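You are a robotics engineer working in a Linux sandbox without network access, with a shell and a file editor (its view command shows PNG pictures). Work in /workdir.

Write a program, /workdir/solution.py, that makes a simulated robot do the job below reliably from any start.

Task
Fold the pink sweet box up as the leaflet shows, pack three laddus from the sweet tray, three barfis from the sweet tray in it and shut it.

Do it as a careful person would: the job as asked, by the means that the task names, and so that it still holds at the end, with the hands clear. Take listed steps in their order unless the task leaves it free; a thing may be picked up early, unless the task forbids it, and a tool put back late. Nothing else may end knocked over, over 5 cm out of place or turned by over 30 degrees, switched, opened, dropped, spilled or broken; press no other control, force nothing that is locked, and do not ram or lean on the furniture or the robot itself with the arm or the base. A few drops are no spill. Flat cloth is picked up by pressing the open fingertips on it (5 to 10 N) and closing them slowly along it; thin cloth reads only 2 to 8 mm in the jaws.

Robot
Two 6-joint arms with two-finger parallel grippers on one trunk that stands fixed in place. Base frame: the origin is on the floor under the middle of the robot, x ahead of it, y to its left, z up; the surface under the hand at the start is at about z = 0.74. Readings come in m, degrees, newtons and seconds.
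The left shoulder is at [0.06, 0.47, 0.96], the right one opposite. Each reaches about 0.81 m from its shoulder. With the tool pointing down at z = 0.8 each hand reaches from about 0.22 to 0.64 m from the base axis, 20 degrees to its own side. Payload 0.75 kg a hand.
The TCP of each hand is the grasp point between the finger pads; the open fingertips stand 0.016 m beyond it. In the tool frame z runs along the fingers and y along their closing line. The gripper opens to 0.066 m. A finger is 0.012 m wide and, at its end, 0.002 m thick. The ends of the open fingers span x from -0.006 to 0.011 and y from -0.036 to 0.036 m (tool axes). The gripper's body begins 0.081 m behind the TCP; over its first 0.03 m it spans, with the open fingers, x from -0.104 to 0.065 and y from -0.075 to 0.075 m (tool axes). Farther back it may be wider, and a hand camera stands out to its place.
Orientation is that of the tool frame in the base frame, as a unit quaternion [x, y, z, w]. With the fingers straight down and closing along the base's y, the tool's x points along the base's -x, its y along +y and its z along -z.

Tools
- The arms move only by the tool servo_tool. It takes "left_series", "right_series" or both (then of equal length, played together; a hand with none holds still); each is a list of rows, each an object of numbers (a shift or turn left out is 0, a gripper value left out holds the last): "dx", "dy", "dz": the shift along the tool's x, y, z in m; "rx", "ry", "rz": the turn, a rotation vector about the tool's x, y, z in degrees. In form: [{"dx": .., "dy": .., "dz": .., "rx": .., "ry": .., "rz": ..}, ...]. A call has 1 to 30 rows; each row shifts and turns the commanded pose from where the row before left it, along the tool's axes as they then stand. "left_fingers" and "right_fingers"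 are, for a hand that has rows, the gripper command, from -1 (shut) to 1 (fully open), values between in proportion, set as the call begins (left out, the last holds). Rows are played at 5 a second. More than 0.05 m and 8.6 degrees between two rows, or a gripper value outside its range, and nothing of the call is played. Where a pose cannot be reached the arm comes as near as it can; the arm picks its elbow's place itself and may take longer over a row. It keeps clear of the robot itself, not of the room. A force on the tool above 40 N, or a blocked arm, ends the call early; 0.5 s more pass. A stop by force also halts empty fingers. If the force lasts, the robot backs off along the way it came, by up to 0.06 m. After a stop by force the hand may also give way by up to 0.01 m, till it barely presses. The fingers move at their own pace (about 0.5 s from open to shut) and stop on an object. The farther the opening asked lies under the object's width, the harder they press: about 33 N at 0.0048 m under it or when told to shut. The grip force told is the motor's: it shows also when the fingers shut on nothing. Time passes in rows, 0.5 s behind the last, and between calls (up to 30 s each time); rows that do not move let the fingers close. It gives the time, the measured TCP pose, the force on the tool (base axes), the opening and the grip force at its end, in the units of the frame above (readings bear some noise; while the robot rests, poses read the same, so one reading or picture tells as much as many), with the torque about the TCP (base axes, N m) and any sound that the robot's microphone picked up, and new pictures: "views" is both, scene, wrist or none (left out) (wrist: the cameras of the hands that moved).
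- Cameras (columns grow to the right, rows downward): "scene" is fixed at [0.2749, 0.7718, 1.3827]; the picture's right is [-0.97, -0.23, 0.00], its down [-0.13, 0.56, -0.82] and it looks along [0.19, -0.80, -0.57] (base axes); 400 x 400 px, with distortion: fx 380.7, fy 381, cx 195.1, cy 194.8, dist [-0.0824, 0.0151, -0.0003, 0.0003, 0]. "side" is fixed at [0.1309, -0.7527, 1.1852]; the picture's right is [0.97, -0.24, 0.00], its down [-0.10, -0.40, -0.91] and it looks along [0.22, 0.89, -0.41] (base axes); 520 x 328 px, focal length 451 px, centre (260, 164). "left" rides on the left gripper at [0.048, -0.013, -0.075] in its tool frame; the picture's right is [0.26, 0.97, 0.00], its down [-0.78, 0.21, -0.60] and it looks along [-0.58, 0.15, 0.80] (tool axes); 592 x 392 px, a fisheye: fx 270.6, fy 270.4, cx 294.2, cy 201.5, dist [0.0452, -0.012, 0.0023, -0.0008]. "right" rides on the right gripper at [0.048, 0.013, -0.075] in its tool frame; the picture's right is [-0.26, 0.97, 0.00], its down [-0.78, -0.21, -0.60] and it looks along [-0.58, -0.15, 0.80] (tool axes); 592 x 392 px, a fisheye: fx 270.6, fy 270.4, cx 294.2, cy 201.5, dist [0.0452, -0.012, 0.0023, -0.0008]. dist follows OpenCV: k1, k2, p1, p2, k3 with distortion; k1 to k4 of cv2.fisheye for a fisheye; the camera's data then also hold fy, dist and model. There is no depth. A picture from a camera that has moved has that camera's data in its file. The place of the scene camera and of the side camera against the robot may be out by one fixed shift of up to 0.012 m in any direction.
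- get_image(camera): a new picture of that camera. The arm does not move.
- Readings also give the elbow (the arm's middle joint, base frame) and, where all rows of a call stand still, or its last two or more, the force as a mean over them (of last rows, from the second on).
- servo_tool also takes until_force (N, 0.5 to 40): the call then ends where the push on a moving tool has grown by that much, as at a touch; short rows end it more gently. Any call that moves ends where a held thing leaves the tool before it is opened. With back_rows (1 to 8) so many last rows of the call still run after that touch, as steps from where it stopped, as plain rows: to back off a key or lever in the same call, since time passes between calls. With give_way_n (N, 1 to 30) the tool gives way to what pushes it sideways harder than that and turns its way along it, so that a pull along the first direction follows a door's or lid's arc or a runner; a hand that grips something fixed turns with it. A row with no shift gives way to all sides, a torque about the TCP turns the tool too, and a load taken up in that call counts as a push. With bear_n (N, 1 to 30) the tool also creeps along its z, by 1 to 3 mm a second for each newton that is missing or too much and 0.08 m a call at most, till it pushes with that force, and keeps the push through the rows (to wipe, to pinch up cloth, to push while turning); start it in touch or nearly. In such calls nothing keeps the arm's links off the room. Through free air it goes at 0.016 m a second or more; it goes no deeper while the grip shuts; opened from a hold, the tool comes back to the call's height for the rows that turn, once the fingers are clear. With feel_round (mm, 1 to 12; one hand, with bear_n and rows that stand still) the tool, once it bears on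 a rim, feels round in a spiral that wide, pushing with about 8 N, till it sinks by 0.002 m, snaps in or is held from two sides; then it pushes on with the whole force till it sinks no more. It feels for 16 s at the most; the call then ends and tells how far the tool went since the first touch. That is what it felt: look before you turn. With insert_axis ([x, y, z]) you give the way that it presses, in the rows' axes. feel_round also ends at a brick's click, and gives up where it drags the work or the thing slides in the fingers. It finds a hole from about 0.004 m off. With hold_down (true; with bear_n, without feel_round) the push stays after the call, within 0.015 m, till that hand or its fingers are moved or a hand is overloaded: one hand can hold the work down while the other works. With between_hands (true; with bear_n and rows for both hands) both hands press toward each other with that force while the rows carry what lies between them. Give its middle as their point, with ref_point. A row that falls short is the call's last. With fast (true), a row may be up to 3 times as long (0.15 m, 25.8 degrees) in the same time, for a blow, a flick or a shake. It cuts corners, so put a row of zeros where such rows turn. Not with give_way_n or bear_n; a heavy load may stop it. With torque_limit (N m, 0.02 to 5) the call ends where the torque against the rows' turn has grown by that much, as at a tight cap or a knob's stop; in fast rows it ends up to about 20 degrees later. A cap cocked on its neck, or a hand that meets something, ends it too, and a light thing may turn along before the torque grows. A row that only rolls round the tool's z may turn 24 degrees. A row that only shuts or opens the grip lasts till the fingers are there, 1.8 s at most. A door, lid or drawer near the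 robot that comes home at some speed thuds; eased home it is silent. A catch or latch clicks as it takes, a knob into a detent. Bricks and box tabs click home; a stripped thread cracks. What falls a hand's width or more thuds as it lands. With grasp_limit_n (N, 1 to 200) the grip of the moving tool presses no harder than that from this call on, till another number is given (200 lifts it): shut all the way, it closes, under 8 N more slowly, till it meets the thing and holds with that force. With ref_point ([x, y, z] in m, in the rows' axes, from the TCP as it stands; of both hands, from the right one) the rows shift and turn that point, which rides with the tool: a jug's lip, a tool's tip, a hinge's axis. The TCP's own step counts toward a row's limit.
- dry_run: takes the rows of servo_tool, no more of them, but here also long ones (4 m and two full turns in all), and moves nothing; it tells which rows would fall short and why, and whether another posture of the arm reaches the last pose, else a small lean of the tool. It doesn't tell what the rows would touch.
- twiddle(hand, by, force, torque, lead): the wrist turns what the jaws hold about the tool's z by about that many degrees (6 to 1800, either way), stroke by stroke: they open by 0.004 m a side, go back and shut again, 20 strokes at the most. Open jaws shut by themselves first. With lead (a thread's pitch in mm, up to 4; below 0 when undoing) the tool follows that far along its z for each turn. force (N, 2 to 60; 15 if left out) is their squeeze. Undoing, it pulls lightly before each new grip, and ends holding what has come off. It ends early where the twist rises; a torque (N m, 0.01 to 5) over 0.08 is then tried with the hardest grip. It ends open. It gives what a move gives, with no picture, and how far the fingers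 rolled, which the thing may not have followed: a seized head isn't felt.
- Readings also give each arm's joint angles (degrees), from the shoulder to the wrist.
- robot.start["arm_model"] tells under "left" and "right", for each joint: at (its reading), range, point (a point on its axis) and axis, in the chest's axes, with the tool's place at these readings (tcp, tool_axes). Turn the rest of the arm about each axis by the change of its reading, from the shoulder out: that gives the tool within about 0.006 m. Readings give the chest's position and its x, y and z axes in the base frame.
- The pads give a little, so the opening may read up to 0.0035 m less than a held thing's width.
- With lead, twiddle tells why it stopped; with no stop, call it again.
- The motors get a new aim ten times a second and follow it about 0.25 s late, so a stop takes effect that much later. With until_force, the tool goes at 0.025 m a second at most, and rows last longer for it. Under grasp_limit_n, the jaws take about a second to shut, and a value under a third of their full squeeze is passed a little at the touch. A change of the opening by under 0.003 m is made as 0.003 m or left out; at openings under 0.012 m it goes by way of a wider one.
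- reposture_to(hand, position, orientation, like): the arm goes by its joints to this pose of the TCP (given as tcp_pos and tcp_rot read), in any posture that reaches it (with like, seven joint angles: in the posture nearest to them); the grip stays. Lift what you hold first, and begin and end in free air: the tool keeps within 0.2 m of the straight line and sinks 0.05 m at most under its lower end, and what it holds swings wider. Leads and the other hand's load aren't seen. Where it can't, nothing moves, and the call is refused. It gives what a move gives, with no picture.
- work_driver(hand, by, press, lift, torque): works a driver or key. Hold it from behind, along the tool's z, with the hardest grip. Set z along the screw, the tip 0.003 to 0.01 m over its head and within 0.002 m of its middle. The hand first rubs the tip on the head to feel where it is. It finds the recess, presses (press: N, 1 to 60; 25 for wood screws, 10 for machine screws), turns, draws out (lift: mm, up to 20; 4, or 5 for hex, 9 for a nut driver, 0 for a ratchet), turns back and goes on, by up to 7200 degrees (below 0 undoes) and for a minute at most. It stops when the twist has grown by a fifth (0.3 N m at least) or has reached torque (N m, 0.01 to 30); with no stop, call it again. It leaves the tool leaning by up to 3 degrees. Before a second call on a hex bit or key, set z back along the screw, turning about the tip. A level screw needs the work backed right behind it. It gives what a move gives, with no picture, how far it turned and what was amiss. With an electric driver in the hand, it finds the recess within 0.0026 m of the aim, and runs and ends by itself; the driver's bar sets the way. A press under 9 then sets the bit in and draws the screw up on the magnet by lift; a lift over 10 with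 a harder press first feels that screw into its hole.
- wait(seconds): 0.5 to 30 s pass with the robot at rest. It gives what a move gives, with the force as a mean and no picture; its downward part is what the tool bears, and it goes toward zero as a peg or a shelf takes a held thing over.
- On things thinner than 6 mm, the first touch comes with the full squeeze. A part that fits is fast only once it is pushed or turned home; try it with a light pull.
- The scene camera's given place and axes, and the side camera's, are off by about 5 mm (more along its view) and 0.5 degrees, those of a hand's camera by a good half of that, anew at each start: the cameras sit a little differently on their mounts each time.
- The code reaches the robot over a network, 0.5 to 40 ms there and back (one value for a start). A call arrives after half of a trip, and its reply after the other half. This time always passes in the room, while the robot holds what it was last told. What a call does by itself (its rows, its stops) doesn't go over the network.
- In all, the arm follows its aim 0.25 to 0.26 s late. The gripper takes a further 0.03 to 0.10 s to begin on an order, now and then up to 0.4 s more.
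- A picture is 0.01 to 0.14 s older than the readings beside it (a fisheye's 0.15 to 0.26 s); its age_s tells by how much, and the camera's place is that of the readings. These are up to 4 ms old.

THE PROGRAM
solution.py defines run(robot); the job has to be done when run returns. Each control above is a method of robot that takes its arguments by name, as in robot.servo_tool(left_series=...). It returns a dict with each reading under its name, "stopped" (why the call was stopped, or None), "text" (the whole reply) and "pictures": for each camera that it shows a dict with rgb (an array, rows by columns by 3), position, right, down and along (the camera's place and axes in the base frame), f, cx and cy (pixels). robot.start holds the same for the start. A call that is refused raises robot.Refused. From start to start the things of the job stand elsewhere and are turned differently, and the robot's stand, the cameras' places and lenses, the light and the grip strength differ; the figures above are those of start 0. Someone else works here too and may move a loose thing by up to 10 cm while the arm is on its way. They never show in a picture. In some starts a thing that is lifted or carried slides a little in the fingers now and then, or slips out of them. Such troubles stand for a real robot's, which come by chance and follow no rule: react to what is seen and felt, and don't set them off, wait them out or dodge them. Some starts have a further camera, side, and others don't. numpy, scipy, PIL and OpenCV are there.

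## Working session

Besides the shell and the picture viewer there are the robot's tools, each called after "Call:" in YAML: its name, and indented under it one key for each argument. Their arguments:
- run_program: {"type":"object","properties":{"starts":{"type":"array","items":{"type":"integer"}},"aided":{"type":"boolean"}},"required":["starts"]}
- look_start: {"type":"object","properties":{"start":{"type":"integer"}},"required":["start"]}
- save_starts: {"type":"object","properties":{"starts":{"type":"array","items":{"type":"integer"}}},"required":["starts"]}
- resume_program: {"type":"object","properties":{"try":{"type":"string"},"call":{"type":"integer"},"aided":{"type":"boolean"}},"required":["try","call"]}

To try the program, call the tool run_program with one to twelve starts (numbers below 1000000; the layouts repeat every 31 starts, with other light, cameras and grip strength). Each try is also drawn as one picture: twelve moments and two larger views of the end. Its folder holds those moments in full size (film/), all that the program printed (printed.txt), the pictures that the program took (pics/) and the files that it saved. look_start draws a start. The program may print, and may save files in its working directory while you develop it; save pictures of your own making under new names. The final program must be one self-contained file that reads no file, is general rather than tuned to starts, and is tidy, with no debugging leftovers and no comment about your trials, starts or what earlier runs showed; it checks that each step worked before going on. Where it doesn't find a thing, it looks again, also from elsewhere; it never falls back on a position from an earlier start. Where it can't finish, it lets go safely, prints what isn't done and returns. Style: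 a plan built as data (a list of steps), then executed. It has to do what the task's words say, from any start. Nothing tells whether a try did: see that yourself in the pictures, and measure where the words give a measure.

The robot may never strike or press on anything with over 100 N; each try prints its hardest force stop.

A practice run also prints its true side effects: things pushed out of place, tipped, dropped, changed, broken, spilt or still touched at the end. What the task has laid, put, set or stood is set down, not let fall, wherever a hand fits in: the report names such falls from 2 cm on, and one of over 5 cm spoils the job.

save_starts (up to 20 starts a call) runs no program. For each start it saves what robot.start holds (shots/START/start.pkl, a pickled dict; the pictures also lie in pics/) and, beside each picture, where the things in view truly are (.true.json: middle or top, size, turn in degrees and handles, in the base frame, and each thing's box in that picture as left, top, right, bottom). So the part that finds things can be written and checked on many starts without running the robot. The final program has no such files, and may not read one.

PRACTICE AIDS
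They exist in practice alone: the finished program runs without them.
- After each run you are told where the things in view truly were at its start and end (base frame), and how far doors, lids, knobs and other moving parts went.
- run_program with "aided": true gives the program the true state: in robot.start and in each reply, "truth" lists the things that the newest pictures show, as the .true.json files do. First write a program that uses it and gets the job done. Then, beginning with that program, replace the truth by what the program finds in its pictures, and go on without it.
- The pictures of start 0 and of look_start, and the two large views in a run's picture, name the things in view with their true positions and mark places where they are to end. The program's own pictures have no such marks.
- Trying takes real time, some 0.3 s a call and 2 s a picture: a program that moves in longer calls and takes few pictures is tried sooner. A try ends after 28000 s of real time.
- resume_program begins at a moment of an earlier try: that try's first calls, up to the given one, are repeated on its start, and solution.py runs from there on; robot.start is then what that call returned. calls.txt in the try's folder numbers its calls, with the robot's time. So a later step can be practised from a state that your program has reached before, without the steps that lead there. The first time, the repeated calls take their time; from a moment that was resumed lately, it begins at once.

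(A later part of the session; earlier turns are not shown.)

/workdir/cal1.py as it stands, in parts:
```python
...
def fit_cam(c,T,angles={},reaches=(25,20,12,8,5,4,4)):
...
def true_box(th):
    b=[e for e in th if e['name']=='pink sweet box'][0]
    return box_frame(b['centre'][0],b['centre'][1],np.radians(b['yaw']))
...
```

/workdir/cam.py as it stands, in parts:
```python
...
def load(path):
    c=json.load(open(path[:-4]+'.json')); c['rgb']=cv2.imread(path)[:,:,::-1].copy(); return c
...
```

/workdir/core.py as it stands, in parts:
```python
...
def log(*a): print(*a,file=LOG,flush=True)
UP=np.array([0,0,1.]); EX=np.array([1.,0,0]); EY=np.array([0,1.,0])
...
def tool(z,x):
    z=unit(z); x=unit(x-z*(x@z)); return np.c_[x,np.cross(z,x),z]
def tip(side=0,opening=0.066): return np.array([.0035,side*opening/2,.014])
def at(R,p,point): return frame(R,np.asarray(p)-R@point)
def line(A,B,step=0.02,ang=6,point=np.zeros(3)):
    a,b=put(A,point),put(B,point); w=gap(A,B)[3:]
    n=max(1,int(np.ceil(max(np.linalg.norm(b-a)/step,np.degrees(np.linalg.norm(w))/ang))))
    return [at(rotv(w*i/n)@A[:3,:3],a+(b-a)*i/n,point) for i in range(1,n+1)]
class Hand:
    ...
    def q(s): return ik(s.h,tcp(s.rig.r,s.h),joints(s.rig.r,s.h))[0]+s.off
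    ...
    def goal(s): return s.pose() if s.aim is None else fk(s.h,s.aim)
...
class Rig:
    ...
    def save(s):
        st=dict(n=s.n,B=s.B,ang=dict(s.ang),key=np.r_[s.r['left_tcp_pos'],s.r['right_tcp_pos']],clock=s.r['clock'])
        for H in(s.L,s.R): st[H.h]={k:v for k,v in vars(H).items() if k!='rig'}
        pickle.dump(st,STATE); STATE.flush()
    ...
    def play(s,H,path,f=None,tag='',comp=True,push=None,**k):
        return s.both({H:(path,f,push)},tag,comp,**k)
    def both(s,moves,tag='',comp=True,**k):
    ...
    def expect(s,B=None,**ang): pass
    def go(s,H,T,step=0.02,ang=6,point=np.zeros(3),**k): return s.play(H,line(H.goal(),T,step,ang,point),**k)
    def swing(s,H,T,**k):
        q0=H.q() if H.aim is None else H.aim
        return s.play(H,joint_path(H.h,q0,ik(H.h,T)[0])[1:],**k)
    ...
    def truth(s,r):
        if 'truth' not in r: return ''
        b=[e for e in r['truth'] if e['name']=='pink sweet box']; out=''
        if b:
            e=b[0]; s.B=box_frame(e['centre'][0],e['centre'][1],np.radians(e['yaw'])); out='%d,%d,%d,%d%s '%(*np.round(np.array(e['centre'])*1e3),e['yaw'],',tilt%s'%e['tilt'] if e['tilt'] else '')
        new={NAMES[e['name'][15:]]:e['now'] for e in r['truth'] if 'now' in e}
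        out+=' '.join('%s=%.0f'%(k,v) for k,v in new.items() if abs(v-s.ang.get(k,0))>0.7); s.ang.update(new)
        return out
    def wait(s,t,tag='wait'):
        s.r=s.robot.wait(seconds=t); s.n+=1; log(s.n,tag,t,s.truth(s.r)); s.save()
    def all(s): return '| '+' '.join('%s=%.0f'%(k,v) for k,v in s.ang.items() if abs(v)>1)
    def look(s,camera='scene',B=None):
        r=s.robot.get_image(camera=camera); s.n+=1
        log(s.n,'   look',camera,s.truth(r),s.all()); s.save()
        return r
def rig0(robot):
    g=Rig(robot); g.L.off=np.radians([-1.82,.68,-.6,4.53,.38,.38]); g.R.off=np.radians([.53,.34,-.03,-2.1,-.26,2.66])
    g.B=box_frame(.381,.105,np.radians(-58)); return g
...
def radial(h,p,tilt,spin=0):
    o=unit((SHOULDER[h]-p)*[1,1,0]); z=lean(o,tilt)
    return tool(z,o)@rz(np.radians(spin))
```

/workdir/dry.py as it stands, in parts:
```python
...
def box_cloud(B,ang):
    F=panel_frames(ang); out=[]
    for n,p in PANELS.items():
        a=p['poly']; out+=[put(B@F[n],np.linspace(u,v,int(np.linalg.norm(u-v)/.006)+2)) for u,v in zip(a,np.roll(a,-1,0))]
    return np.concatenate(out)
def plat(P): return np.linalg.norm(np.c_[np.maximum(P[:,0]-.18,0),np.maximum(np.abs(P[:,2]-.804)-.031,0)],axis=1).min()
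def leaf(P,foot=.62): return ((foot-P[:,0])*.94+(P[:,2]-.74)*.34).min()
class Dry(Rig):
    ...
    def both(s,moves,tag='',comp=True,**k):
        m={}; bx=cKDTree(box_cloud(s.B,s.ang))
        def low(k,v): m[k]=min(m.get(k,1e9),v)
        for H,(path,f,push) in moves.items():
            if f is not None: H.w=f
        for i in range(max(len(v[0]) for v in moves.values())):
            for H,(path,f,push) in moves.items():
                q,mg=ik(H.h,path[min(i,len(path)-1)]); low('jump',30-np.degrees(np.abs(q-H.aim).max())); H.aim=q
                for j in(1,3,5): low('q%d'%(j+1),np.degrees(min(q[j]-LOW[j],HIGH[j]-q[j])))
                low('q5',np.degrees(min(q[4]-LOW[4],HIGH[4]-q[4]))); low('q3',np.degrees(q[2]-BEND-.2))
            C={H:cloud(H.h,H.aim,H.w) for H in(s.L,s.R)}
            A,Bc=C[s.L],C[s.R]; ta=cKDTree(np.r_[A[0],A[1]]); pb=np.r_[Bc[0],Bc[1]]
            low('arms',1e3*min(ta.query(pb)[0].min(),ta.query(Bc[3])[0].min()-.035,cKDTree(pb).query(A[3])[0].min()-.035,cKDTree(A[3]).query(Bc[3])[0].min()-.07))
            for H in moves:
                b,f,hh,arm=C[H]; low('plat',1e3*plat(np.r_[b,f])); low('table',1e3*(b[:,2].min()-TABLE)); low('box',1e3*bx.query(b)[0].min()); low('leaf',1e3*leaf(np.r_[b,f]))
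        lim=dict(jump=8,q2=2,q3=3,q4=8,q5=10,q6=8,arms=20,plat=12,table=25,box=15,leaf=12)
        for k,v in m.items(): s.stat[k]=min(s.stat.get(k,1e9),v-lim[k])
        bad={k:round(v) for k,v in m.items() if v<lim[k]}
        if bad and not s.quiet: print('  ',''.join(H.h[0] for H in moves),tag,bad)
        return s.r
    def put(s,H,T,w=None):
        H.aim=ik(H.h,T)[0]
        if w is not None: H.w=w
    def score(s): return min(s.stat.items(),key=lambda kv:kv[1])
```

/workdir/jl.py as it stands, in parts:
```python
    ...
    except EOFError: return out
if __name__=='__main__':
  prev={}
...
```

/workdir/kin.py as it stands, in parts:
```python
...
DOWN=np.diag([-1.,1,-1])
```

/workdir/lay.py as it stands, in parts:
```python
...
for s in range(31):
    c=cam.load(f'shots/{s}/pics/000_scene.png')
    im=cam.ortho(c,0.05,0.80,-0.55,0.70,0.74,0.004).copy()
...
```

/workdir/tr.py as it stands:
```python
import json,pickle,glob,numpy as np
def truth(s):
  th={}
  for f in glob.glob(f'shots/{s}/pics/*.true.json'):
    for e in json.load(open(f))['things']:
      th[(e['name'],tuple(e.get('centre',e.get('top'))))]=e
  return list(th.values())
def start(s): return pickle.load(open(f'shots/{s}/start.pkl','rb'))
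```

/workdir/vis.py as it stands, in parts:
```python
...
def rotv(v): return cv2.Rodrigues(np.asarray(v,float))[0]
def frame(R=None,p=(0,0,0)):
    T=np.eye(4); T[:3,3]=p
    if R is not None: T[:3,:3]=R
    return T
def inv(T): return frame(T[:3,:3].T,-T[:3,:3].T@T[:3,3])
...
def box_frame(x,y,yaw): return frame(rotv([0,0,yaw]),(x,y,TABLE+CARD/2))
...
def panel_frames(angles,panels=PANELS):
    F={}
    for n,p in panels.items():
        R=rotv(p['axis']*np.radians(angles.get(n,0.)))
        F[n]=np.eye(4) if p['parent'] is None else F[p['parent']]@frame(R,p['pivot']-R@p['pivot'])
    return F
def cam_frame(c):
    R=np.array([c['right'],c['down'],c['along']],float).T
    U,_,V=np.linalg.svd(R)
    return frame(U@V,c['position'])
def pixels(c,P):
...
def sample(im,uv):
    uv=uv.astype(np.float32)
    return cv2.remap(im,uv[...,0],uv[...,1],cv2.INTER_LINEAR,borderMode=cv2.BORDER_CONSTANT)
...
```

```bash
cd /workdir && cat > ops.py <<'E'
from core import *
import core
mm=1e-3; rad=np.radians
def BP(g,x,y,z): return put(g.B,[x*mm,y*mm,z*mm-CARD/2])
def axes(g,spin,lx=0,ly=0):
    """hand whose x runs at `spin` degrees from the box's X, leaning lx, ly degrees toward box +X, +Y"""
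    R=g.B[:3,:3]
    return tool(R@[-np.tan(rad(lx)),-np.tan(rad(ly)),-1],R@[np.cos(rad(spin)),np.sin(rad(spin)),0])
def corner(Rl,sd,w): return tip(sd,w)+[np.clip(-Rl[2,0]*30,-1,1)*.004,0,0]
def up(T,h): return frame(None,UP*h)@T
def pin(g,H,xy,hand,F=18,z=2.8,high=70):
    Rl=axes(g,*hand); tp=H.point=corner(Rl,0,0)
    g.swing(H,at(Rl,BP(g,*xy,high+z),tp),f=0,tag='pin over')
    g.go(H,at(Rl,BP(g,*xy,z+.5),tp),tag='pin near',step=0.01)
    g.play(H,[H.goal()]*3,push=-UP*F,tag='pin press')
def rise(g,H,h=.08,**k):
    if np.linalg.norm(H.push)>8: g.play(H,[H.goal()]*2,push=UP*0,tag='ease')
    g.go(H,up(H.goal(),h),push=UP*0,tag='rise',**k)
PARK={'left':(.33,.33,.93),'right':(.33,-.22,.93)}
def park(g,H,**k): g.swing(H,frame(DOWN,PARK[H.h]),tag='park',**k)
def hinge(g,name,ang={}):
    p=PANELS[name]; F=g.B@panel_frames(ang)[p['parent']]
    return put(F,p['pivot']),F[:3,:3]@p['axis']
def trace(H,Rl,tp,pts,step=.004):
    out=[H.goal()]
    for p in pts: out+=line(out[-1],at(Rl,p,tp),step,6,tp)
    return out[1:]
def dense(H,Ts,step=.01):
    out=[H.goal()]
    for T in Ts: out+=line(out[-1],T,step,6,H.point)
    return out[1:]
def lift(g,H,name,xy,o,hand,w=.04,N=4,T=3,top=45,high=70,da=3.5):
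    Rl=axes(g,*hand); o=g.B[:3,:3]@np.r_[o,0]
    sd=np.sign(Rl[:,1]@o); tp=corner(Rl,sd,w); H.point=tp; e=BP(g,*xy,0)
    g.swing(H,at(Rl,e+o*.007+UP*high*mm,tp),tag='over',f=w)
    g.play(H,trace(H,Rl,tp,[e+o*.006+UP*.01],.015)+[at(Rl,e+o*.006+UP*z,tp) for z in(.006,.003,.0005)],tag='down')
    g.play(H,[H.goal()]*2,push=-UP*6,tag='press')
    g.play(H,trace(H,Rl,tp,[e+UP*.0003],.0015),push=-o*(N+3.6)-UP*6,tag='meet')
    g.play(H,[H.goal()]*2,push=-o*N-UP*1,tag='push')
    c,ax=hinge(g,name); e=put(H.pose(),tp)-c; core.log('edge at',put(inv(g.B),c+e)*1e3)
    A=np.r_[2,np.arange(5,top+.1,da)]; Q=[rotv(ax*rad(a)) for a in A]
    g.play(H,[at(Rl,c+q@e,tp) for q in Q],push=[q@(-o*(N+min(a/15,2))+UP*T*min(1,.5+a/20)) for q,a in zip(Q,A)],tag='arc')
    g.expect(**{name:top})
def overbend(g,H,name,xy,o,rest,top,r=.045,deep=.010,hold=12,hand=None):
    Rl=H.goal()[:3,:3]; tp=H.point; o=g.B[:3,:3]@np.r_[o,0]
    c,ax=hinge(g,name); e=BP(g,*xy,1.4); c=c+ax*((e-c)@ax)
    pt=lambda a,r,t=.0014:c+rotv(ax*rad(a))@(o*r-UP*t)
    g.play(H,trace(H,Rl,tp,[put(H.goal(),tp)+o*.012,pt(rest,r)+o*.008-UP*deep],.005),push=UP*0,tag='behind')
    A=np.arange(rest,90,6); B=np.linspace(90,top,9)
    g.play(H,trace(H,Rl,tp,[pt(rest,r)-UP*deep]),tag='meet')
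    g.play(H,[at(Rl,pt(a,r)-UP*deep,tp) for a in A],push=[rotv(ax*rad(a))@(-o*4*np.cos(rad(a))+UP*3) for a in A],tag='up')
    if hand: Rl=axes(g,*hand)
    g.play(H,dense(H,[at(Rl,pt(a,r-deep),tp) for a in B]),push=rotv(ax*rad(top))@(UP*4),tag='over')
    if hold: g.wait(hold)
    g.play(H,trace(H,Rl,tp,[pt(a,r-deep+.003) for a in np.arange(top-10,64,-12)],.01),push=UP*0,tag='back')
    g.expect(**{name:.62*(top-6)})
    rise(g,H,.05)
def finger_points(w,sides=(-1,1),top=.075):
    h=np.arange(0,top,.002); P=[]
    for sd in sides:
        for y in(w/2+0*h,w/2+.003+h*.39):
            for k in(0,.5,1): P.append(np.c_[(-.0015-.40*h)*(1-k)+k*(.0085+.28*h),sd*y,.014-h])
    return np.concatenate(P)
def touch(g,name,ang,xy,Rl,tp,P,face=-1,off=0):
    """pose with the tip over the point xy (mm, blank) of the panel, moved along the normal till the fingers touch that face"""
    F=g.B@panel_frames(ang)[name]; T=at(Rl,put(F,[xy[0]*mm,xy[1]*mm,0]),tp)
    Q=put(inv(F)@T,P); a=PANELS[name]['poly'][:,:2]; t=np.roll(a,-1,0)-a; n=np.c_[t[:,1],-t[:,0]]
    ins=((Q[:,:2]@n.T-(a*n).sum(1))<0).all(1)
    d=CARD/2-(Q[ins,2]*face).min() if ins.any() else CARD/2
    return frame(None,F[:3,2]*face*(d+off))@T
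def ear(g,H,name,spin,lean0,lean1,top=150,r=38,z=13,hold=8):
    tp=H.point=tip(0,0); sx=-1 if name[-1]=='L' else 1; sy=-1 if name[0]=='f' else 1
    side='side'+name[-1]; s0=g.ang[side]; P=finger_points(0)
    def pose(a,off=0):
        k=np.interp(a,[50,110],[0,1]); Rl=axes(g,spin,*(np.array(lean0)*(1-k)+np.array(lean1)*k))
        s=s0+np.interp(a,[0,50,90,150],[0,3,0,-10])
        return touch(g,name,{side:s,name:a},(sx*(91.5+z),sy*(65.7+r)),Rl,tp,P,off=off)
    g.swing(H,up(pose(0,.02),.05),tag='ear over',f=0)
    g.play(H,dense(H,[pose(0,.012)]),tag='ear down')
    for A in((0,15,30,45),(60,75,90),np.linspace(105,top,4)):
        g.play(H,dense(H,[pose(a) for a in A]),tag=name); g.expect(**{name:A[-1]})
    if hold: g.wait(hold)
    g.play(H,dense(H,[pose(a,.003) for a in np.arange(top-15,69,-15)],.012),tag='back'); g.expect(**{name:85})
    rise(g,H,.05)
def carry(g,spots,goal,F=14,lag=.35):
    """two fingertips press on the blank and take it to the pose `goal`; spots: {hand:(xy, world axes)}"""
    B0=g.B
    for H,(xy,Rl) in spots.items():
        tp=H.point=corner(Rl,0,0)
        g.swing(H,at(Rl,BP(g,*xy,70),tp),f=0,tag='pin over')
        g.go(H,at(Rl,BP(g,*xy,3.3),tp),tag='pin near',step=0.01)
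    g.both({H:([H.goal()]*3,None,-UP*F) for H in spots},'press')
    Bs=line(B0,goal,.006,2); mv={}
    for H,(xy,Rl) in spots.items():
        P=np.array([put(B,[xy[0]*mm,xy[1]*mm,.0019]) for B in [B0]+Bs]); d=np.diff(P,axis=0); d/=np.linalg.norm(d,axis=1)[:,None]+1e-4
        mv[H]=([at(Rl,p,H.point) for p in P[1:]],None,d*F*lag-UP*F)
    g.both(mv,'carry'); g.expect(goal)
    g.both({H:([H.goal()]*2,None,UP*0) for H in spots},'ease')
    g.both({H:(line(H.goal(),up(H.goal(),.07)),None,UP*0) for H in spots},'rise')
SITE_A=box_frame(.33,.10,rad(-90))
E
cat > d1.py <<'E'
from dry import *
from ops import *
import itertools
def tryit(fn,B,ang,cands,n=4):
    out=[]
    for c in cands:
        g=Dry(B,ang,quiet=True); g.put(g.L,frame(DOWN,PARK['left'])); g.put(g.R,frame(DOWN,PARK['right']))
        fn(g,*c); out.append((g.score(),c,{k:round(v) for k,v in g.stat.items() if v<8}))
    out.sort(key=lambda o:-o[0][1])
    for o in out[:n]: print(o[1],o[2])
P=itertools.product
if __name__=='__main__':
    def side(g,s,ps,ws,px,pl,pl2,ly):
        H,O=(g.L,g.R) if s<0 else (g.R,g.L); n='sideL' if s<0 else 'sideR'
        pin(g,O,(-s*px,0),(ps,-s*pl,pl2)); lift(g,H,n,(s*136.5,0),(s,0),(ws,s*9,ly)); overbend(g,H,n,(s*136.5,0),(s,0),17,138)
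    tryit(side,SITE_A,{},P([-1],[-90,180,0],[-90],[30,50],[25],[0],[0]))
    tryit(side,SITE_A,{'sideL':83},P([1],[-90,180,0,-45],[-90],[30,50],[20],[0,10],[0]))
    S={'sideL':83,'sideR':83}
    def e(g,n,ps,pxy,pl,ws,l0,l1,r):
        H,O=(g.L,g.R) if n[-1]=='L' else (g.R,g.L)
        pin(g,O,pxy,(ps,*pl)); ear(g,H,n,ws,l0,l1,r=r)
    tryit(e,SITE_A,S,P(['fearL'],[-90],[(40,10)],[(25,5)],[-90,-60,-120],[(-25,15),(-25,22)],[(-5,15),(-5,20)],[42]))
    tryit(e,SITE_A,S,P(['bearL'],[-90],[(40,-10)],[(25,-5)],[-90,-60,-120],[(-28,0)],[(-5,0)],[34]))
    tryit(e,SITE_A,S,P(['fearR'],[-90],[(-40,10)],[(-20,10)],[-90,-60,-120],[(28,15),(28,22)],[(5,15),(5,20)],[42]))
    tryit(e,SITE_A,S,P(['bearR'],[-90],[(-40,-10)],[(-20,0)],[-90,-60,-120],[(28,0)],[(15,-5),(20,-10)],[34]))
E
time python3 d1.py
```

```text
(-1, 180, -90, 50, 25, 0, 0) {'arms': 5}
(-1, -90, -90, 50, 25, 0, 0) {'arms': -5}
(-1, 180, -90, 30, 25, 0, 0) {'arms': -13}
(-1, -90, -90, 30, 25, 0, 0) {'arms': -16}
(1, 0, -90, 50, 20, 0, 0) {'arms': -5}
(1, 0, -90, 50, 20, 10, 0) {'arms': -5}
(1, -45, -90, 50, 20, 0, 0) {'arms': -12}
(1, -45, -90, 50, 20, 10, 0) {'arms': -13}
('fearL', -90, (40, 10), (25, 5), -60, (-25, 15), (-5, 15), 42) {'jump': 6, 'arms': -17, 'plat': -9}
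('fearL', -90, (40, 10), (25, 5), -60, (-25, 22), (-5, 15), 42) {'arms': -17, 'plat': -4, 'table': 5}
('fearL', -90, (40, 10), (25, 5), -60, (-25, 15), (-5, 20), 42) {'jump': 7, 'arms': -18, 'plat': -9}
('fearL', -90, (40, 10), (25, 5), -60, (-25, 22), (-5, 20), 42) {'arms': -18, 'plat': -3, 'table': 5, 'box': 4}
('bearL', -90, (40, -10), (25, -5), -60, (-28, 0), (-5, 0), 34) {'arms': 2, 'box': 3}
('bearL', -90, (40, -10), (25, -5), -120, (-28, 0), (-5, 0), 34) {'arms': -14, 'box': 3}
('bearL', -90, (40, -10), (25, -5), -90, (-28, 0), (-5, 0), 34) {'arms': -15, 'box': 3}
('fearR', -90, (-40, 10), (-20, 10), -60, (28, 15), (5, 15), 42) {'arms': -18, 'plat': -12}
('fearR', -90, (-40, 10), (-20, 10), -120, (28, 15), (5, 20), 42) {'q2': 6, 'arms': -19, 'plat': -9}
('fearR', -90, (-40, 10), (-20, 10), -120, (28, 22), (5, 20), 42) {'q2': 6, 'arms': -19, 'plat': -4, 'table': 1, 'box': 4}
('fearR', -90, (-40, 10), (-20, 10), -60, (28, 15), (5, 20), 42) {'q2': 5, 'arms': -19, 'plat': -12}
('bearR', -90, (-40, -10), (-20, 0), -120, (28, 0), (20, -10), 34) {'arms': 7}
('bearR', -90, (-40, -10), (-20, 0), -120, (28, 0), (15, -5), 34) {'arms': 1}
('bearR', -90, (-40, -10), (-20, 0), -90, (28, 0), (20, -10), 34) {'arms': -4}
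('bearR', -90, (-40, -10), (-20, 0), -60, (28, 0), (20, -10), 34) {'arms': -4}
real	0m13.039s
user	0m12.789s
sys	0m0.186s
```

```bash
cd /workdir && cat > pl2.py <<'E'
from cal1 import *
ims=[]
for s in range(31):
    B=true_box(truth(s)); c=cam.load(f'shots/{s}/pics/000_scene.png'); T,idx,r,uv,A=fit_cam(c,inv(cam_frame(c))@B); W=T@inv(B)
    xs=np.arange(.78,.08,-.003); ys=np.arange(.36,-.10,-.003)
    P=np.stack([*np.meshgrid(xs,ys,indexing='ij'),np.full((len(xs),len(ys)),.74)],-1)
    P[P[...,0]<.22,2]=.835
    im=sample(c['rgb'],pixels(c,put(W,P))); im=np.uint8(255*(im/255)**.7).copy()
    for x in(.18,.62,.66): cv2.line(im,(0,int((.78-x)/.003)),(999,int((.78-x)/.003)),(0,255,255),1)
    for y in(.175,.025): cv2.line(im,(int((.36-y)/.003),0),(int((.36-y)/.003),70),(0,255,0),1)
    im=np.r_[im[10:75],im[-50:]]
    cv2.putText(im,str(s),(3,14),0,0.5,(255,255,0),1); ims.append(im)
ims.append(ims[0]*0)
cam.save('v/a.png',np.vstack([np.hstack(ims[i:i+8]) for i in range(0,32,8)]))
E
python3 pl2.py
```

```text
(no output)
```

View /workdir/v/a.png

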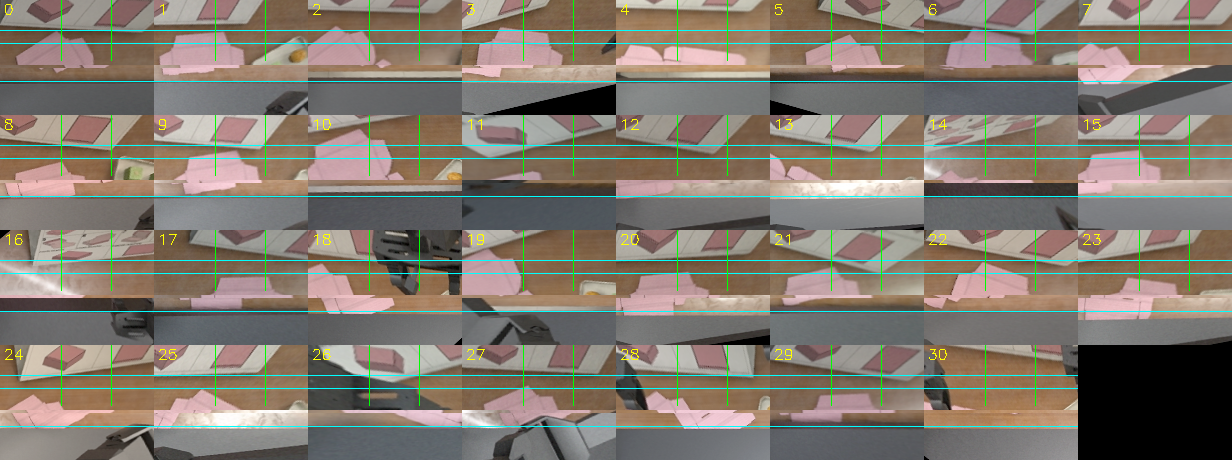

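```bash
cd /workdir && python3 - <<'E'
s=open('dry.py').read()
s=s.replace("        lim=dict(","                if tag.startswith('pin'): low('fing',1e3*bx2.query(f[hh>.015])[0].min())\n        lim=dict(fing=2,")
s=s.replace("m={}; bx=cKDTree(box_cloud(s.B,s.ang))","m={}; bc=box_cloud(s.B,s.ang); bx=cKDTree(bc); bx2=cKDTree(np.r_[bc[bc[:,2]>.75],[[0,0,0]]])")
s+='''
from ops import PARK
def evalu(fn,B,ang,x,quiet=True):
    g=Dry(B,ang,quiet=quiet); g.put(g.L,frame(DOWN,PARK['left'])); g.put(g.R,frame(DOWN,PARK['right']))
    fn(g,*x); return g
def search(name,fn,B,ang,spec,n=160,seed=0,cap=10):
    """spec: rows (preferred, low, high)"""
    rng=np.random.default_rng(seed); S=np.array(spec,float); x0,lo,hi=S.T; w=hi-lo+1e-9
    def cost(x):
        g=evalu(fn,B,ang,x); v=np.array(list(g.stat.values()))
        return (np.clip(cap-v,0,None)**2).sum()+30*(((x-x0)/w)**2).sum(),g
    x=x0.copy(); c,g=cost(x)
    for i in range(n):
        sg=.35*(1-i/n)+.04; y=np.round(np.clip(x+rng.normal(size=len(x))*w*sg*(rng.random(len(x))<.45),lo,hi))
        c2,g2=cost(y)
        if c2<c: x,c,g=y,c2,g2
    print(name,[int(v) for v in x],{k:round(v) for k,v in g.stat.items() if v<cap},flush=True); return x
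'''
open('dry.py','w').write(s)
s=open('ops.py').read()
s=s.replace("box_frame(.33,.10,rad(-90))","box_frame(.343,.10,rad(-90))")
open('ops.py','w').write(s)
E
sed -i 's/def leaf(P,foot=.62)/def leaf(P,foot=.625)/' dry.py
cat > d1.py <<'E'
from dry import *
from ops import *
import sys
S={'sideL':83,'sideR':83}
def side(s):
    def f(g,px,py,ps,plx,ply,ey,ly):
        H,O=(g.L,g.R) if s<0 else (g.R,g.L); n='sideL' if s<0 else 'sideR'
        pin(g,O,(px,py),(ps,plx,ply)); lift(g,H,n,(s*136.5,ey),(s,0),(-90,s*9,ly)); overbend(g,H,n,(s*136.5,ey),(s,0),17,138)
    return f
def e(n):
    def f(g,px,py,ps,plx,ply,ws,a,b,c,d):
        H,O=(g.L,g.R) if n[-1]=='L' else (g.R,g.L)
        pin(g,O,(px,py),(ps,plx,ply)); ear(g,H,n,ws,(a,b),(c,d),r=38 if n[0]=='f' else 34)
    return f
if sys.argv[1]=='L':
    search('sideL',side(-1),SITE_A,{},[(40,20,70),(0,-30,30),(-90,-200,20),(28,10,40),(0,-20,20),(0,0,0),(0,0,0)])
    search('fearL',e('fearL'),SITE_A,S,[(35,0,60),(45,0,58),(-90,-200,20),(22,0,40),(10,-10,30),(-90,-150,-30),(-27,-30,-22),(10,0,25),(-5,-20,0),(10,0,25)])
    search('bearL',e('bearL'),SITE_A,{**S,'fearL':85,'fearR':85},[(35,0,60),(-25,-58,0),(-90,-200,20),(22,0,40),(-10,-30,10),(-90,-150,-30),(-27,-30,-22),(0,-10,25),(-5,-20,0),(0,-10,25)])
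else:
    search('sideR',side(1),SITE_A,{'sideL':83},[(-35,-70,-20),(0,-30,30),(-90,-200,20),(-22,-40,-10),(0,-20,20),(0,0,0),(0,0,0)])
    search('fearR',e('fearR'),SITE_A,{**S,'fearL':85},[(-35,-60,0),(45,0,58),(-90,-200,20),(-22,-40,0),(10,-10,30),(-90,-150,-30),(27,22,30),(10,0,25),(5,0,20),(10,0,25)])
    search('bearR',e('bearR'),SITE_A,{**S,'fearL':85,'fearR':85,'bearL':85},[(-35,-60,0),(-15,-58,10),(-90,-200,20),(-22,-40,0),(-10,-30,10),(-90,-150,-30),(27,22,30),(0,-10,25),(15,0,25),(0,-10,25)])
E
export OMP_NUM_THREADS=1; time (python3 d1.py L & python3 d1.py R; wait)
```

```text
sideL [55, -2, -94, 32, 3, 0, 0] {'arms': 10}
sideR [-68, -21, -90, -30, 2, 0, 0] {'fing': 2}
fearL [48, 31, -130, 22, 8, -60, -22, 21, -7, 6] {'q2': 10, 'arms': 10, 'plat': 7, 'fing': 3}
fearR [-28, 58, -86, -25, -1, -84, 27, 19, 10, 0] {'plat': 6, 'box': 8}
bearL [38, -18, -107, 16, -12, -69, -27, -2, -9, 8] {'box': 9}
bearR [-37, -1, -81, -18, -3, -81, 27, -1, 24, 0] {'q5': 9}
real	1m48.313s
user	3m27.012s
sys	0m0.716s
```

```bash
cd /workdir && python3 - <<'E'
s=open('dry.py').read()
s=s.replace("def plat(P)","""def _fill(p):
    a=p['poly'][:,:2]; G=np.array(np.meshgrid(*[np.arange(lo,hi+1e-4,.004) for lo,hi in zip(a.min(0),a.max(0))])).reshape(2,-1).T
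    t=np.roll(a,-1,0)-a; n=np.c_[t[:,1],-t[:,0]]; G=G[((G@n.T-(a*n).sum(1))<1e-9).all(1)]; return np.c_[G,0*G[:,0]]
FILL={n:_fill(p) for n,p in PANELS.items()}
def box_fill(B,ang):
    F=panel_frames(ang); P=np.concatenate([put(B@F[n],FILL[n]) for n in PANELS]); return np.r_[P[P[:,2]>.75],[[0,0,0]]]
def plat(P)""")
s=s.replace("bx2=cKDTree(np.r_[bc[bc[:,2]>.75],[[0,0,0]]])","bx2=cKDTree(box_fill(s.B,s.ang)) if tag.startswith('pin') else None")
s=s.replace("low('fing',1e3*bx2.query(f[hh>.015])[0].min())","low('fing',4e3*bx2.query(f[hh>.005])[0].min())").replace("lim=dict(fing=2,","lim=dict(fing=14,")
open('dry.py','w').write(s)
E
export OMP_NUM_THREADS=1; time (python3 d1.py L & python3 d1.py R; wait)
```

```text
sideL [55, -2, -94, 32, 3, 0, 0] {'arms': 10}
sideR [-68, 30, -90, -22, 12, 0, 0] {'arms': 6, 'fing': -6}
fearL [35, 44, -98, 24, 6, -30, -22, 21, -7, 0] {'q2': 7, 'arms': 9, 'plat': 7}
fearR [-31, 52, -49, -22, 15, -89, 26, 19, 14, 11] {'arms': 9, 'plat': 8, 'box': 9, 'fing': 10}
bearL [46, -16, -182, 20, -6, -92, -26, -1, -7, 4] {}
bearR [-34, -19, -79, -20, 0, -96, 28, 3, 24, 1] {'q2': 9, 'q5': 10}
real	1m35.308s
user	3m2.580s
sys	0m0.496s
```

```bash
cd /workdir && cat >> ops.py <<'E'
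def side(g,s):
    H,O=(g.L,g.R) if s<0 else (g.R,g.L); n='sideL' if s<0 else 'sideR'
    lift(g,H,n,(s*136.5,0),(s,0),(-90,s*9,0)); overbend(g,H,n,(s*136.5,0),(s,0),17,140,hand=(-90,s*25,0))
def walls(g):
    L,R=g.L,g.R
    pin(g,R,(45,0),(-90,28,0)); side(g,-1); rise(g,R); park(g,R)
    pin(g,L,(-38,0),(-90,-22,0)); side(g,1)
    rise(g,L)
def ears(g):
    L,R=g.L,g.R
    pin(g,L,(-31,50),(-70,-22,15)); ear(g,R,'fearR',-90,(26,19),(14,11)); rise(g,L)
    pin(g,L,(-34,-19),(-79,-20,0)); ear(g,R,'bearR',-96,(28,3),(24,1),r=34); rise(g,L); park(g,L)
    pin(g,R,(35,44),(-98,24,6)); ear(g,L,'fearL',-45,(-22,21),(-7,3)); rise(g,R)
    pin(g,R,(38,-16),(-107,18,-10)); ear(g,L,'bearL',-75,(-26,-1),(-8,6),r=34); rise(g,R)
def seat(g):
    carry(g,{g.L:((-20,170),radial('left',BP(g,-20,170,0),15)),g.R:((30,-40),radial('right',BP(g,30,-40,0),20))},SITE_A)
E
cat > d2.py <<'E'
from dry import *
from ops import *
g=Dry(box_frame(.381,.105,rad(-58)))
seat(g); park(g,g.L); walls(g); ears(g)
E
python3 d2.py
```

```text
   l pin near {'arms': 15}
   r pin near {'fing': 5}
   r pin press {'fing': 5}
```

```bash
cd /workdir && cat > solution.py <<'E'
import sys; sys.path.insert(0,'/workdir')
from ops import *
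def run(robot):
    g=rig0(robot); g.ang={n:0. for n in PANELS}
    seat(g); park(g,g.L); g.look('scene'); walls(g); g.look('scene'); ears(g); park(g,g.R); park(g,g.L); g.look('scene'); g.look('side')
E
cat > lg <<'E'
#!/bin/bash
grep -v "pin over\|pin near\|pin press\| ease \| down \| press \| rise \| ear over\| park \| push \| behind \|edge at" $(/workdir/last)/log.txt | awk '/!! unreach/{n++; if(n>3)next} {print}' | sed 's/,74[12],/,/; s/ o0.0 2[0-9.]*//g' | cut -c1-${1:-150}
grep -h "out of reach\|stopped" $(/workdir/last)/log.txt | cut -c1-220 | head -3
E
```

```text
(no output)
```

Call:
run_program:
  starts: [0]
  aided: true

```text
start 0: the program ran to its end; ended at 218 s after 105 calls; force stops 1, the hardest at 44 N; side effects: none; picture: runs/023_start0/film.png
truly, at the start (base frame, m): pink sweet box middle [0.381, 0.105, 0.741], turned -58.0 degrees; laddu middle [0.314, -0.228, 0.76], turned -97.0 degrees; pink sweet box inside top [0.383, 0.106, 0.743], turned -58.0 degrees; laddu middle [0.464, -0.22, 0.76], turned -177.0 degrees; laddu middle [0.389, -0.224, 0.76], turned -137.0 degrees; barfi middle [0.46, -0.144, 0.754], turned 89.0 degrees; barfi middle [0.385, -0.148, 0.754], turned 94.0 degrees; barfi middle [0.31, -0.152, 0.754], turned 99.0 degrees; sweet tray middle [0.387, -0.186, 0.747], turned 93.0 degrees; pink sweet box front wall middle [0.304, 0.056, 0.741], turned to -0.0 degrees (shut 90.0, open 0.0); pink sweet box wall top middle [0.282, 0.043, 0.741], turned to -0.0 degrees (shut 90.0, open 0.0); pink sweet box inner wall middle [0.26, 0.029, 0.741], turned to 0.0 degrees (shut 90.0, open 0.0); pink sweet box left front ear middle [0.241, 0.152, 0.741], turned to -0.0 degrees (shut 90.0, open 0.0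); pink sweet box left side middle [0.321, 0.202, 0.741], turned to 0.0 degrees (shut 90.0, open 0.0); pink sweet box right front ear middle [0.362, -0.041, 0.741], turned to -0.0 degrees (shut 90.0, open 0.0); pink sweet box right side middle [0.442, 0.008, 0.741], turned to 0.0 degrees (shut 90.0, open 0.0)
truly, at the end (base frame, m): pink sweet box middle [0.313, -0.029, 0.742], turned -86.0 degrees; laddu middle [0.301, -0.253, 0.76], turned -103.0 degrees; pink sweet box inside top [0.315, -0.028, 0.743], turned -86.0 degrees; laddu middle [0.451, -0.262, 0.76], turned 177.0 degrees; laddu middle [0.376, -0.258, 0.76], turned -143.0 degrees; barfi middle [0.455, -0.186, 0.754], turned 83.0 degrees; barfi middle [0.38, -0.182, 0.754], turned 88.0 degrees; barfi middle [0.306, -0.178, 0.754], turned 92.0 degrees; pink sweet box left back ear middle [0.398, 0.071, 0.764], turned to 1.4 degrees (shut 90.0, open 0.0); pink sweet box left side middle [0.307, 0.065, 0.764], turned to 83.9 degrees (shut 90.0, open 0.0); pink sweet box left lid wing middle [0.487, 0.087, 0.742], turned to 0.1 degrees (shut 90.0, open 0.0); pink sweet box back wall middle [0.405, -0.022, 0.741], turned to 0.0 degrees (shut 90.0, open 0.0); pink sweet box lid middle [0.491, -0.017, 0.741], turned to 0.0 degrees (shut 90.0, open 0.0); pink sweet box right back ear middle [0.391, -0.095, 0.768], turned to 73.4 degrees (shut 90.0, open 0.0); pink sweet box left front ear middle [0.213, 0.055, 0.764], turned to 8.0 degrees (shut 90.0, open 0.0); pink sweet box front wall middle [0.222, -0.035, 0.742], turned to -0.0 degrees (shut 90.0, open 0.0)
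truly, parts that move: pink sweet box front wall turns from 90 (shut) to 0 (open) degrees: -0 at the start, -8.4 to 0.7 on the way, -0 at the end; pink sweet box wall top turns from 90 (shut) to 0 (open) degrees: -0 at the start, -0.2 to 3 on the way, 1.2 at the end; pink sweet box inner wall turns from 90 (shut) to 0 (open) degrees: 0 at the start, 0 to 3.4 on the way, 1.2 at the end; pink sweet box left front ear turns from 90 (shut) to 0 (open) degrees: -0 at the start, -13.9 to 22.7 on the way, 8 at the end; pink sweet box left side turns from 90 (shut) to 0 (open) degrees: 0 at the start, 0 to 141.1 on the way, 83.9 at the end; pink sweet box right front ear turns from 90 (shut) to 0 (open) degrees: -0 at the start, -14.4 to 15.5 on the way, -2.9 at the end; pink sweet box right side turns from 90 (shut) to 0 (open) degrees: 0 at the start, 0 to 141.3 on the way, 80.1 at the end; pink sweet box lid turns from 90 (shut) to 0 (open) degrees: -0 at the start, -0.1 to -0 on the way, 0 at the end
```

```bash
cd /workdir && ./lg
```

```text
6 l carry e-0.1,2.1,-1.4|2.7 F-1,11,20 r carry e3.5,-4.3,0.9|2.1 F6,-2,13 354,92,-81  
10    look scene 353,91,-81  | 
14 l over e-1.6,-1.5,1.1|0.4 F-1,2,0 o40.0 0.0 354,92,-81  
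17 l meet e-2.3,-3.1,0.2|1.5 F-4,14,8 o41.8 5.7 354,92,-81  
19 l arc e-7.1,-18.0,5.4|2.3 F-1,0,-2 o40.0 0.0 354,92,-81 sideL=10 
21 l meet e-0.3,-1.3,0.3|0.2 F-1,3,1 o40.3 0.7 354,92,-81  
22 l up e0.0,-2.8,2.1|1.1 F-2,6,1 o40.3 1.7 354,92,-81 sideL=91 
23 l over e-1.0,-3.0,2.5|0.9 F-4,6,9 o40.3 1.3 355,92,-81 sideL=138 bearL=-6 fearL=-6 
24 wait 12 355,92,-81 sideL=141 bearL=-14 fearL=-14
25 l back e0.3,-3.6,3.1|0.5 F2,-2,-1 o40.0 0.0 355,92,-81 sideL=84 bearL=-1 fearL=-1 
33 r over e0.0,-0.6,-2.3|0.5 F-2,-3,0 o40.0 0.0 356,92,-81  
36 r meet e0.0,0.9,0.7|2.0 F2,-14,11 o41.4 4.8 356,92,-81  
38 r arc e-28.9,22.9,-0.9|2.9 F-1,-0,-2 o40.0 0.1 356,92,-81 sideR=6 
40 r meet e2.6,-1.6,-1.7|0.4 F-2,-2,0 o40.0 0.1 356,92,-81  
41 r up e3.9,-0.8,0.1|1.2 F-2,-8,2 o40.7 2.5 357,93,-81 sideR=85 
42 r over e0.6,-3.4,-2.5|0.9 F-4,-12,9 o40.7 2.6 357,93,-81 sideR=138 bearR=-6 fearR=-6 
43 wait 12 357,94,-80 sideR=141 bearR=-14 fearR=-14
44 r back e1.6,-1.1,-2.2|0.7 F4,3,-1 o40.0 0.0 357,94,-80 sideR=84 bearR=-1 fearR=-1 
48    look scene 357,93,-80  | sideL=84 sideR=84
54 r fearR e6.4,-3.9,-2.4|0.9 F-2,-3,1 357,94,-80 fearR=12 sideR=98 
55 r fearR e-3.9,-7.9,-5.6|2.1 F-8,-16,6 361,107,743,-85,tilt1 fearR=13 back=1 front=-4 sideR=110 top=1 inner=2 
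56 r fearR e-37.7,7.9,-4.8|4.7 F-16,-18,8 369,132,744,-96,tilt2 fearR=16 back=2 sideR=117 front=-7 top=2 inner=3 
57 wait 8 370,130,-95 sideR=105 back=0 fearR=0 front=0
58 r back e23.5,-5.5,5.8|2.1 F4,0,3 369,135,-98 fearR=-4 sideR=137 inner=1 
67 r bearR e5.4,-5.3,-2.9|1.0 F-3,-5,0 362,123,-98 bearR=30 sideR=88 
68 r bearR e5.4,-4.8,-2.7|0.8 F-3,-5,1 362,123,-98 bearR=68 sideR=90 
69 r bearR e25.3,-16.2,-2.4|2.0 F8,4,-1 361,122,-99 bearR=108 sideR=79 
70 wait 8 361,122,-99 bearR=143 sideR=80
71 r back e1.0,-1.5,-5.9|0.7 F4,4,-2 361,122,-99 bearR=84 
81 l fearL e3.1,2.6,0.4|0.5 F-2,7,3 361,122,-99 fearL=14 sideL=100 
82 l fearL e-3.7,5.1,-0.1|1.2 F-6,9,3 364,115,744,-95,tilt2 fearL=23 back=2 front=-8 top=3 sideL=110 inner=3 
83 l fearL e-14.3,1.3,-3.3|3.0 F-14,10,7 382,96,744,-89,tilt2 sideL=112 front=-8 
84 wait 8 383,96,743,-89,tilt1 fearL=19 sideL=109 back=1 front=-6 top=2
85 l back e7.3,-3.4,2.1|1.5 F7,-4,-7 366,87,743,-73,tilt2 fearL=8 sideL=104 front=-2 
94 l bearL e0.2,5.4,-9.1|1.3 F3,-1,-0 373,70,-107 bearL=12 sideL=89 
95 l bearL e-1.8,2.5,-8.7|0.8 F-3,2,1 350,25,-97 bearL=10 sideL=94 
96 l bearL e-0.9,3.0,-9.2|1.2 F4,-3,-1 314,-28,-86 bearL=2 sideL=87 
97 wait 8 314,-28,-86 
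98 l back e3.1,31.5,-3.3|13.5 F-2,7,-0 314,-28,-86 bearL=9 sideL=97 {'left hand out of reach, a': 'row 3 (row 3: the arm would meet the other arm; sho
104    look scene 313,-29,-86  | top=1 inner=1 sideL=84 fearL=8 bearL=1 sideR=80 fearR=-3 bearR=73
105    look side 313,-29,-86  | top=1 inner=1 sideL=84 fearL=8 bearL=1 sideR=80 fearR=-3 bearR=73
86 l rise e9.6,4.2,-10.1|1.7 F-0,1,1 o0.0 26.0 365,94,763,-75,tilt11 sideL=94 back=2 {'stopped': 'stopped in row 3 (right hand): the force on the tool passed its limit at 44 N (the readings are from after the stop); the 
98 l back e3.1,31.5,-3.3|13.5 F-2,7,-0 o0.0 25.5 314,-28,742,-86 bearL=9 sideL=97 {'left hand out of reach, a': 'row 3 (row 3: the arm would meet the other arm; short by 0.004 m and 1.0 degrees)'}
99 l rise e-7.9,7.8,-47.7|3.8 F6,-0,-13 o0.0 26.0 313,-29,742,-86 bearL=3 sideL=91 {'left hand out of reach, a': 'row 3 (row 3: the arm would meet the other arm; short by 0.009 m and 0.0 degrees)'}
```

```bash
cd /workdir
python3 - <<'E'
s=open('ops.py').read()
a=s.index("def ear(g"); b=s.index("def carry(")
s=s[:a]+'''def ear(g,H,name,spin,lean0,lean1,follow=80,top=148,r=38,z=8,hold=8,w=.045):
    sx=-1 if name[-1]=='L' else 1; sy=-1 if name[0]=='f' else 1; turn=sx*sy
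    sd=np.sign(axes(g,spin)[:,1]@g.B[:3,0]*sx); tp=H.point=tip(sd,w)
    side='side'+name[-1]; s0=g.ang[side]; P=finger_points(w,(sd,))
    def pose(a,off=0):
        k=np.interp(a,[40,110],[0,1]); Rl=axes(g,spin+turn*min(a,follow),*(np.array(lean0)*(1-k)+np.array(lean1)*k))
        s=np.interp(a,[0,50,90,150],[s0,min(s0,84),min(s0,82),72])
        return touch(g,name,{side:s,name:a},(sx*(91.5+z+np.interp(a,[40,90],[0,8])),sy*(65.7+r)),Rl,tp,P,off=off)
    g.swing(H,up(pose(0,.012),.06),tag='ear over',f=w)
    g.play(H,dense(H,[pose(0,.008)]),tag='ear down')
    for A in((0,15,30),(45,60,75,90),np.linspace(105,top,4)):
        g.play(H,dense(H,[pose(a) for a in A]),tag=name); g.expect(**{name:A[-1]})
    if hold: g.wait(hold)
    g.play(H,dense(H,[pose(a,.003) for a in np.arange(top-15,69,-15)],.012),tag='back'); g.expect(**{name:85})
    rise(g,H,.055)
'''+s[b:]
s=s.replace("top=45,high=70,da=3.5):","top=28,high=70,da=3,roll=1):")
s=s.replace("[at(Rl,c+q@e,tp) for q in Q],push=[q@(-o*(N+min(a/15,2))+UP*T*min(1,.5+a/20)) for q,a in zip(Q,A)],tag='arc')\n    g.expect(**{name:top})",
 "[at(rotv(ax*rad(a*roll))@Rl,c+q@e,tp) for q,a in zip(Q,A)],push=[q@(-o*(N+min(a/15,1))+UP*T*min(1,.5+a/20)) for q,a in zip(Q,A)],tag='arc')\n    g.expect(**{name:top})\n    g.play(H,dense(H,[at(Rl,put(H.goal(),tp)+o*.012,tp)]),push=UP*0,tag='off')")
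s=s.replace("[put(H.goal(),tp)+o*.012,pt(rest,r)+o*.008-UP*deep]","[floor(pt(rest,r)+o*.008-UP*deep)]").replace("[pt(rest,r)-UP*deep]","[floor(pt(rest,r)-UP*deep)]").replace("at(Rl,pt(a,r)-UP*deep,tp)","at(Rl,floor(pt(a,r)-UP*deep),tp)")
s=s.replace("def up(T","def floor(p): return np.r_[p[:2],max(p[2],TABLE)]\ndef up(T")
s=s.replace("(s,0),17,140","(s,0),10,140")
a=s.index("    Bs=line(B0,goal"); b=s.index("    g.both({H:([H.goal()]*2,None,UP*0)")
s=s[:a]+'''    tips={H:BP(g,*xy,3.3) for H,(xy,Rl) in spots.items()}
    for k in range(3):
        D=goal@inv(g.B); e=gap(g.B,goal)
        if np.linalg.norm(e[:2])<.002 and abs(e[5])<rad(1): break
        Bs=line(g.B,goal,.006,2); mv={}
        for H,(xy,Rl) in spots.items():
            P=np.array([put(B@inv(g.B),tips[H]) for B in [g.B]+Bs]); d=np.diff(P,axis=0); d/=np.linalg.norm(d,axis=1)[:,None]+1e-4
            mv[H]=([at(Rl,p,H.point) for p in P[1:]],None,d*F*lag-UP*F if k==0 else None); tips[H]=P[-1]
        g.both(mv,'carry'); g.expect(goal)
'''+s[b:]
open('ops.py','w').write(s)
E
cat > d1.py <<'E'
from dry import *
from ops import *
import sys
S={'sideL':83,'sideR':83}
def e(n):
    def f(g,px,py,ps,plx,ply,fo,a,b,c,d):
        H,O=(g.L,g.R) if n[-1]=='L' else (g.R,g.L)
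        pin(g,O,(px,py),(ps,plx,ply)); ear(g,H,n,-90,(a,b),(c,d),follow=fo,r=38 if n[0]=='f' else 34)
    return f
if sys.argv[1]=='L':
    search('fearL',e('fearL'),SITE_A,{**S,'fearR':85,'bearR':85},[(35,0,40),(35,0,40),(-90,-200,20),(22,0,40),(10,-10,30),(80,65,90),(-15,-25,-13),(10,0,20),(-10,-20,0),(5,0,25)],n=120)
    search('bearL',e('bearL'),SITE_A,{**S,'fearL':85,'fearR':85,'bearR':85},[(35,0,40),(-25,-40,0),(-90,-200,20),(22,0,40),(-10,-30,10),(70,55,90),(-15,-25,-13),(0,-5,25),(-10,-25,0),(5,-10,25)],n=120)
else:
    search('fearR',e('fearR'),SITE_A,S,[(-35,-40,0),(45,0,58),(-90,-200,20),(-22,-40,0),(10,-10,30),(80,65,90),(15,13,25),(10,0,20),(10,0,20),(5,0,25)],n=120)
    search('bearR',e('bearR'),SITE_A,{**S,'fearR':85},[(-35,-40,0),(-35,-58,0),(-90,-200,20),(-22,-40,0),(-10,-30,10),(70,55,90),(18,13,30),(0,-5,25),(20,0,30),(0,-10,25)],n=120)
E
export OMP_NUM_THREADS=1; time (python3 d1.py L & python3 d1.py R; wait)
```

```text
fearR [-39, 49, -83, -23, 2, 84, 14, 15, 15, 1] {'plat': 10}
fearL [40, 20, -157, 21, 8, 83, -13, 14, -14, 4] {'q2': 9, 'arms': 8, 'plat': 8, 'fing': 9}
bearL [40, -21, -140, 16, -9, 66, -15, -1, -23, 13] {'arms': 9}
bearR [-38, -33, -16, -22, 2, 72, 23, -4, 28, 4] {'q5': 10}
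real	0m46.290s
user	1m30.639s
sys	0m0.521s
```

```bash
cd /workdir && python3 - <<'E'
s=open('ops.py').read()
a=s.index("def ears(g"); b=s.index("def seat(")
s=s[:a]+'''def ears(g):
    L,R=g.L,g.R
    pin(g,L,(-39,49),(-83,-22,2)); ear(g,R,'fearR',-90,(15,15),(15,1),follow=84); rise(g,L)
    pin(g,L,(-38,-33),(-40,-22,2)); ear(g,R,'bearR',-90,(23,-4),(28,2),follow=72,r=34); rise(g,L); park(g,L)
    pin(g,R,(40,25),(-150,21,8)); ear(g,L,'fearL',-90,(-14,14),(-14,4),follow=83); rise(g,R)
    pin(g,R,(40,-21),(-140,16,-9)); ear(g,L,'bearL',-90,(-15,-1),(-23,10),follow=66,r=34); rise(g,R)
'''+s[b:]
open('ops.py','w').write(s)
E
python3 d2.py
```

```text
   r arc {'arms': 7}
   l pin over {'arms': 20}
   l pin near {'arms': 18, 'fing': 12}
   l pin press {'fing': 12}
   r pin over {'arms': 9}
   r pin near {'arms': 13}
```

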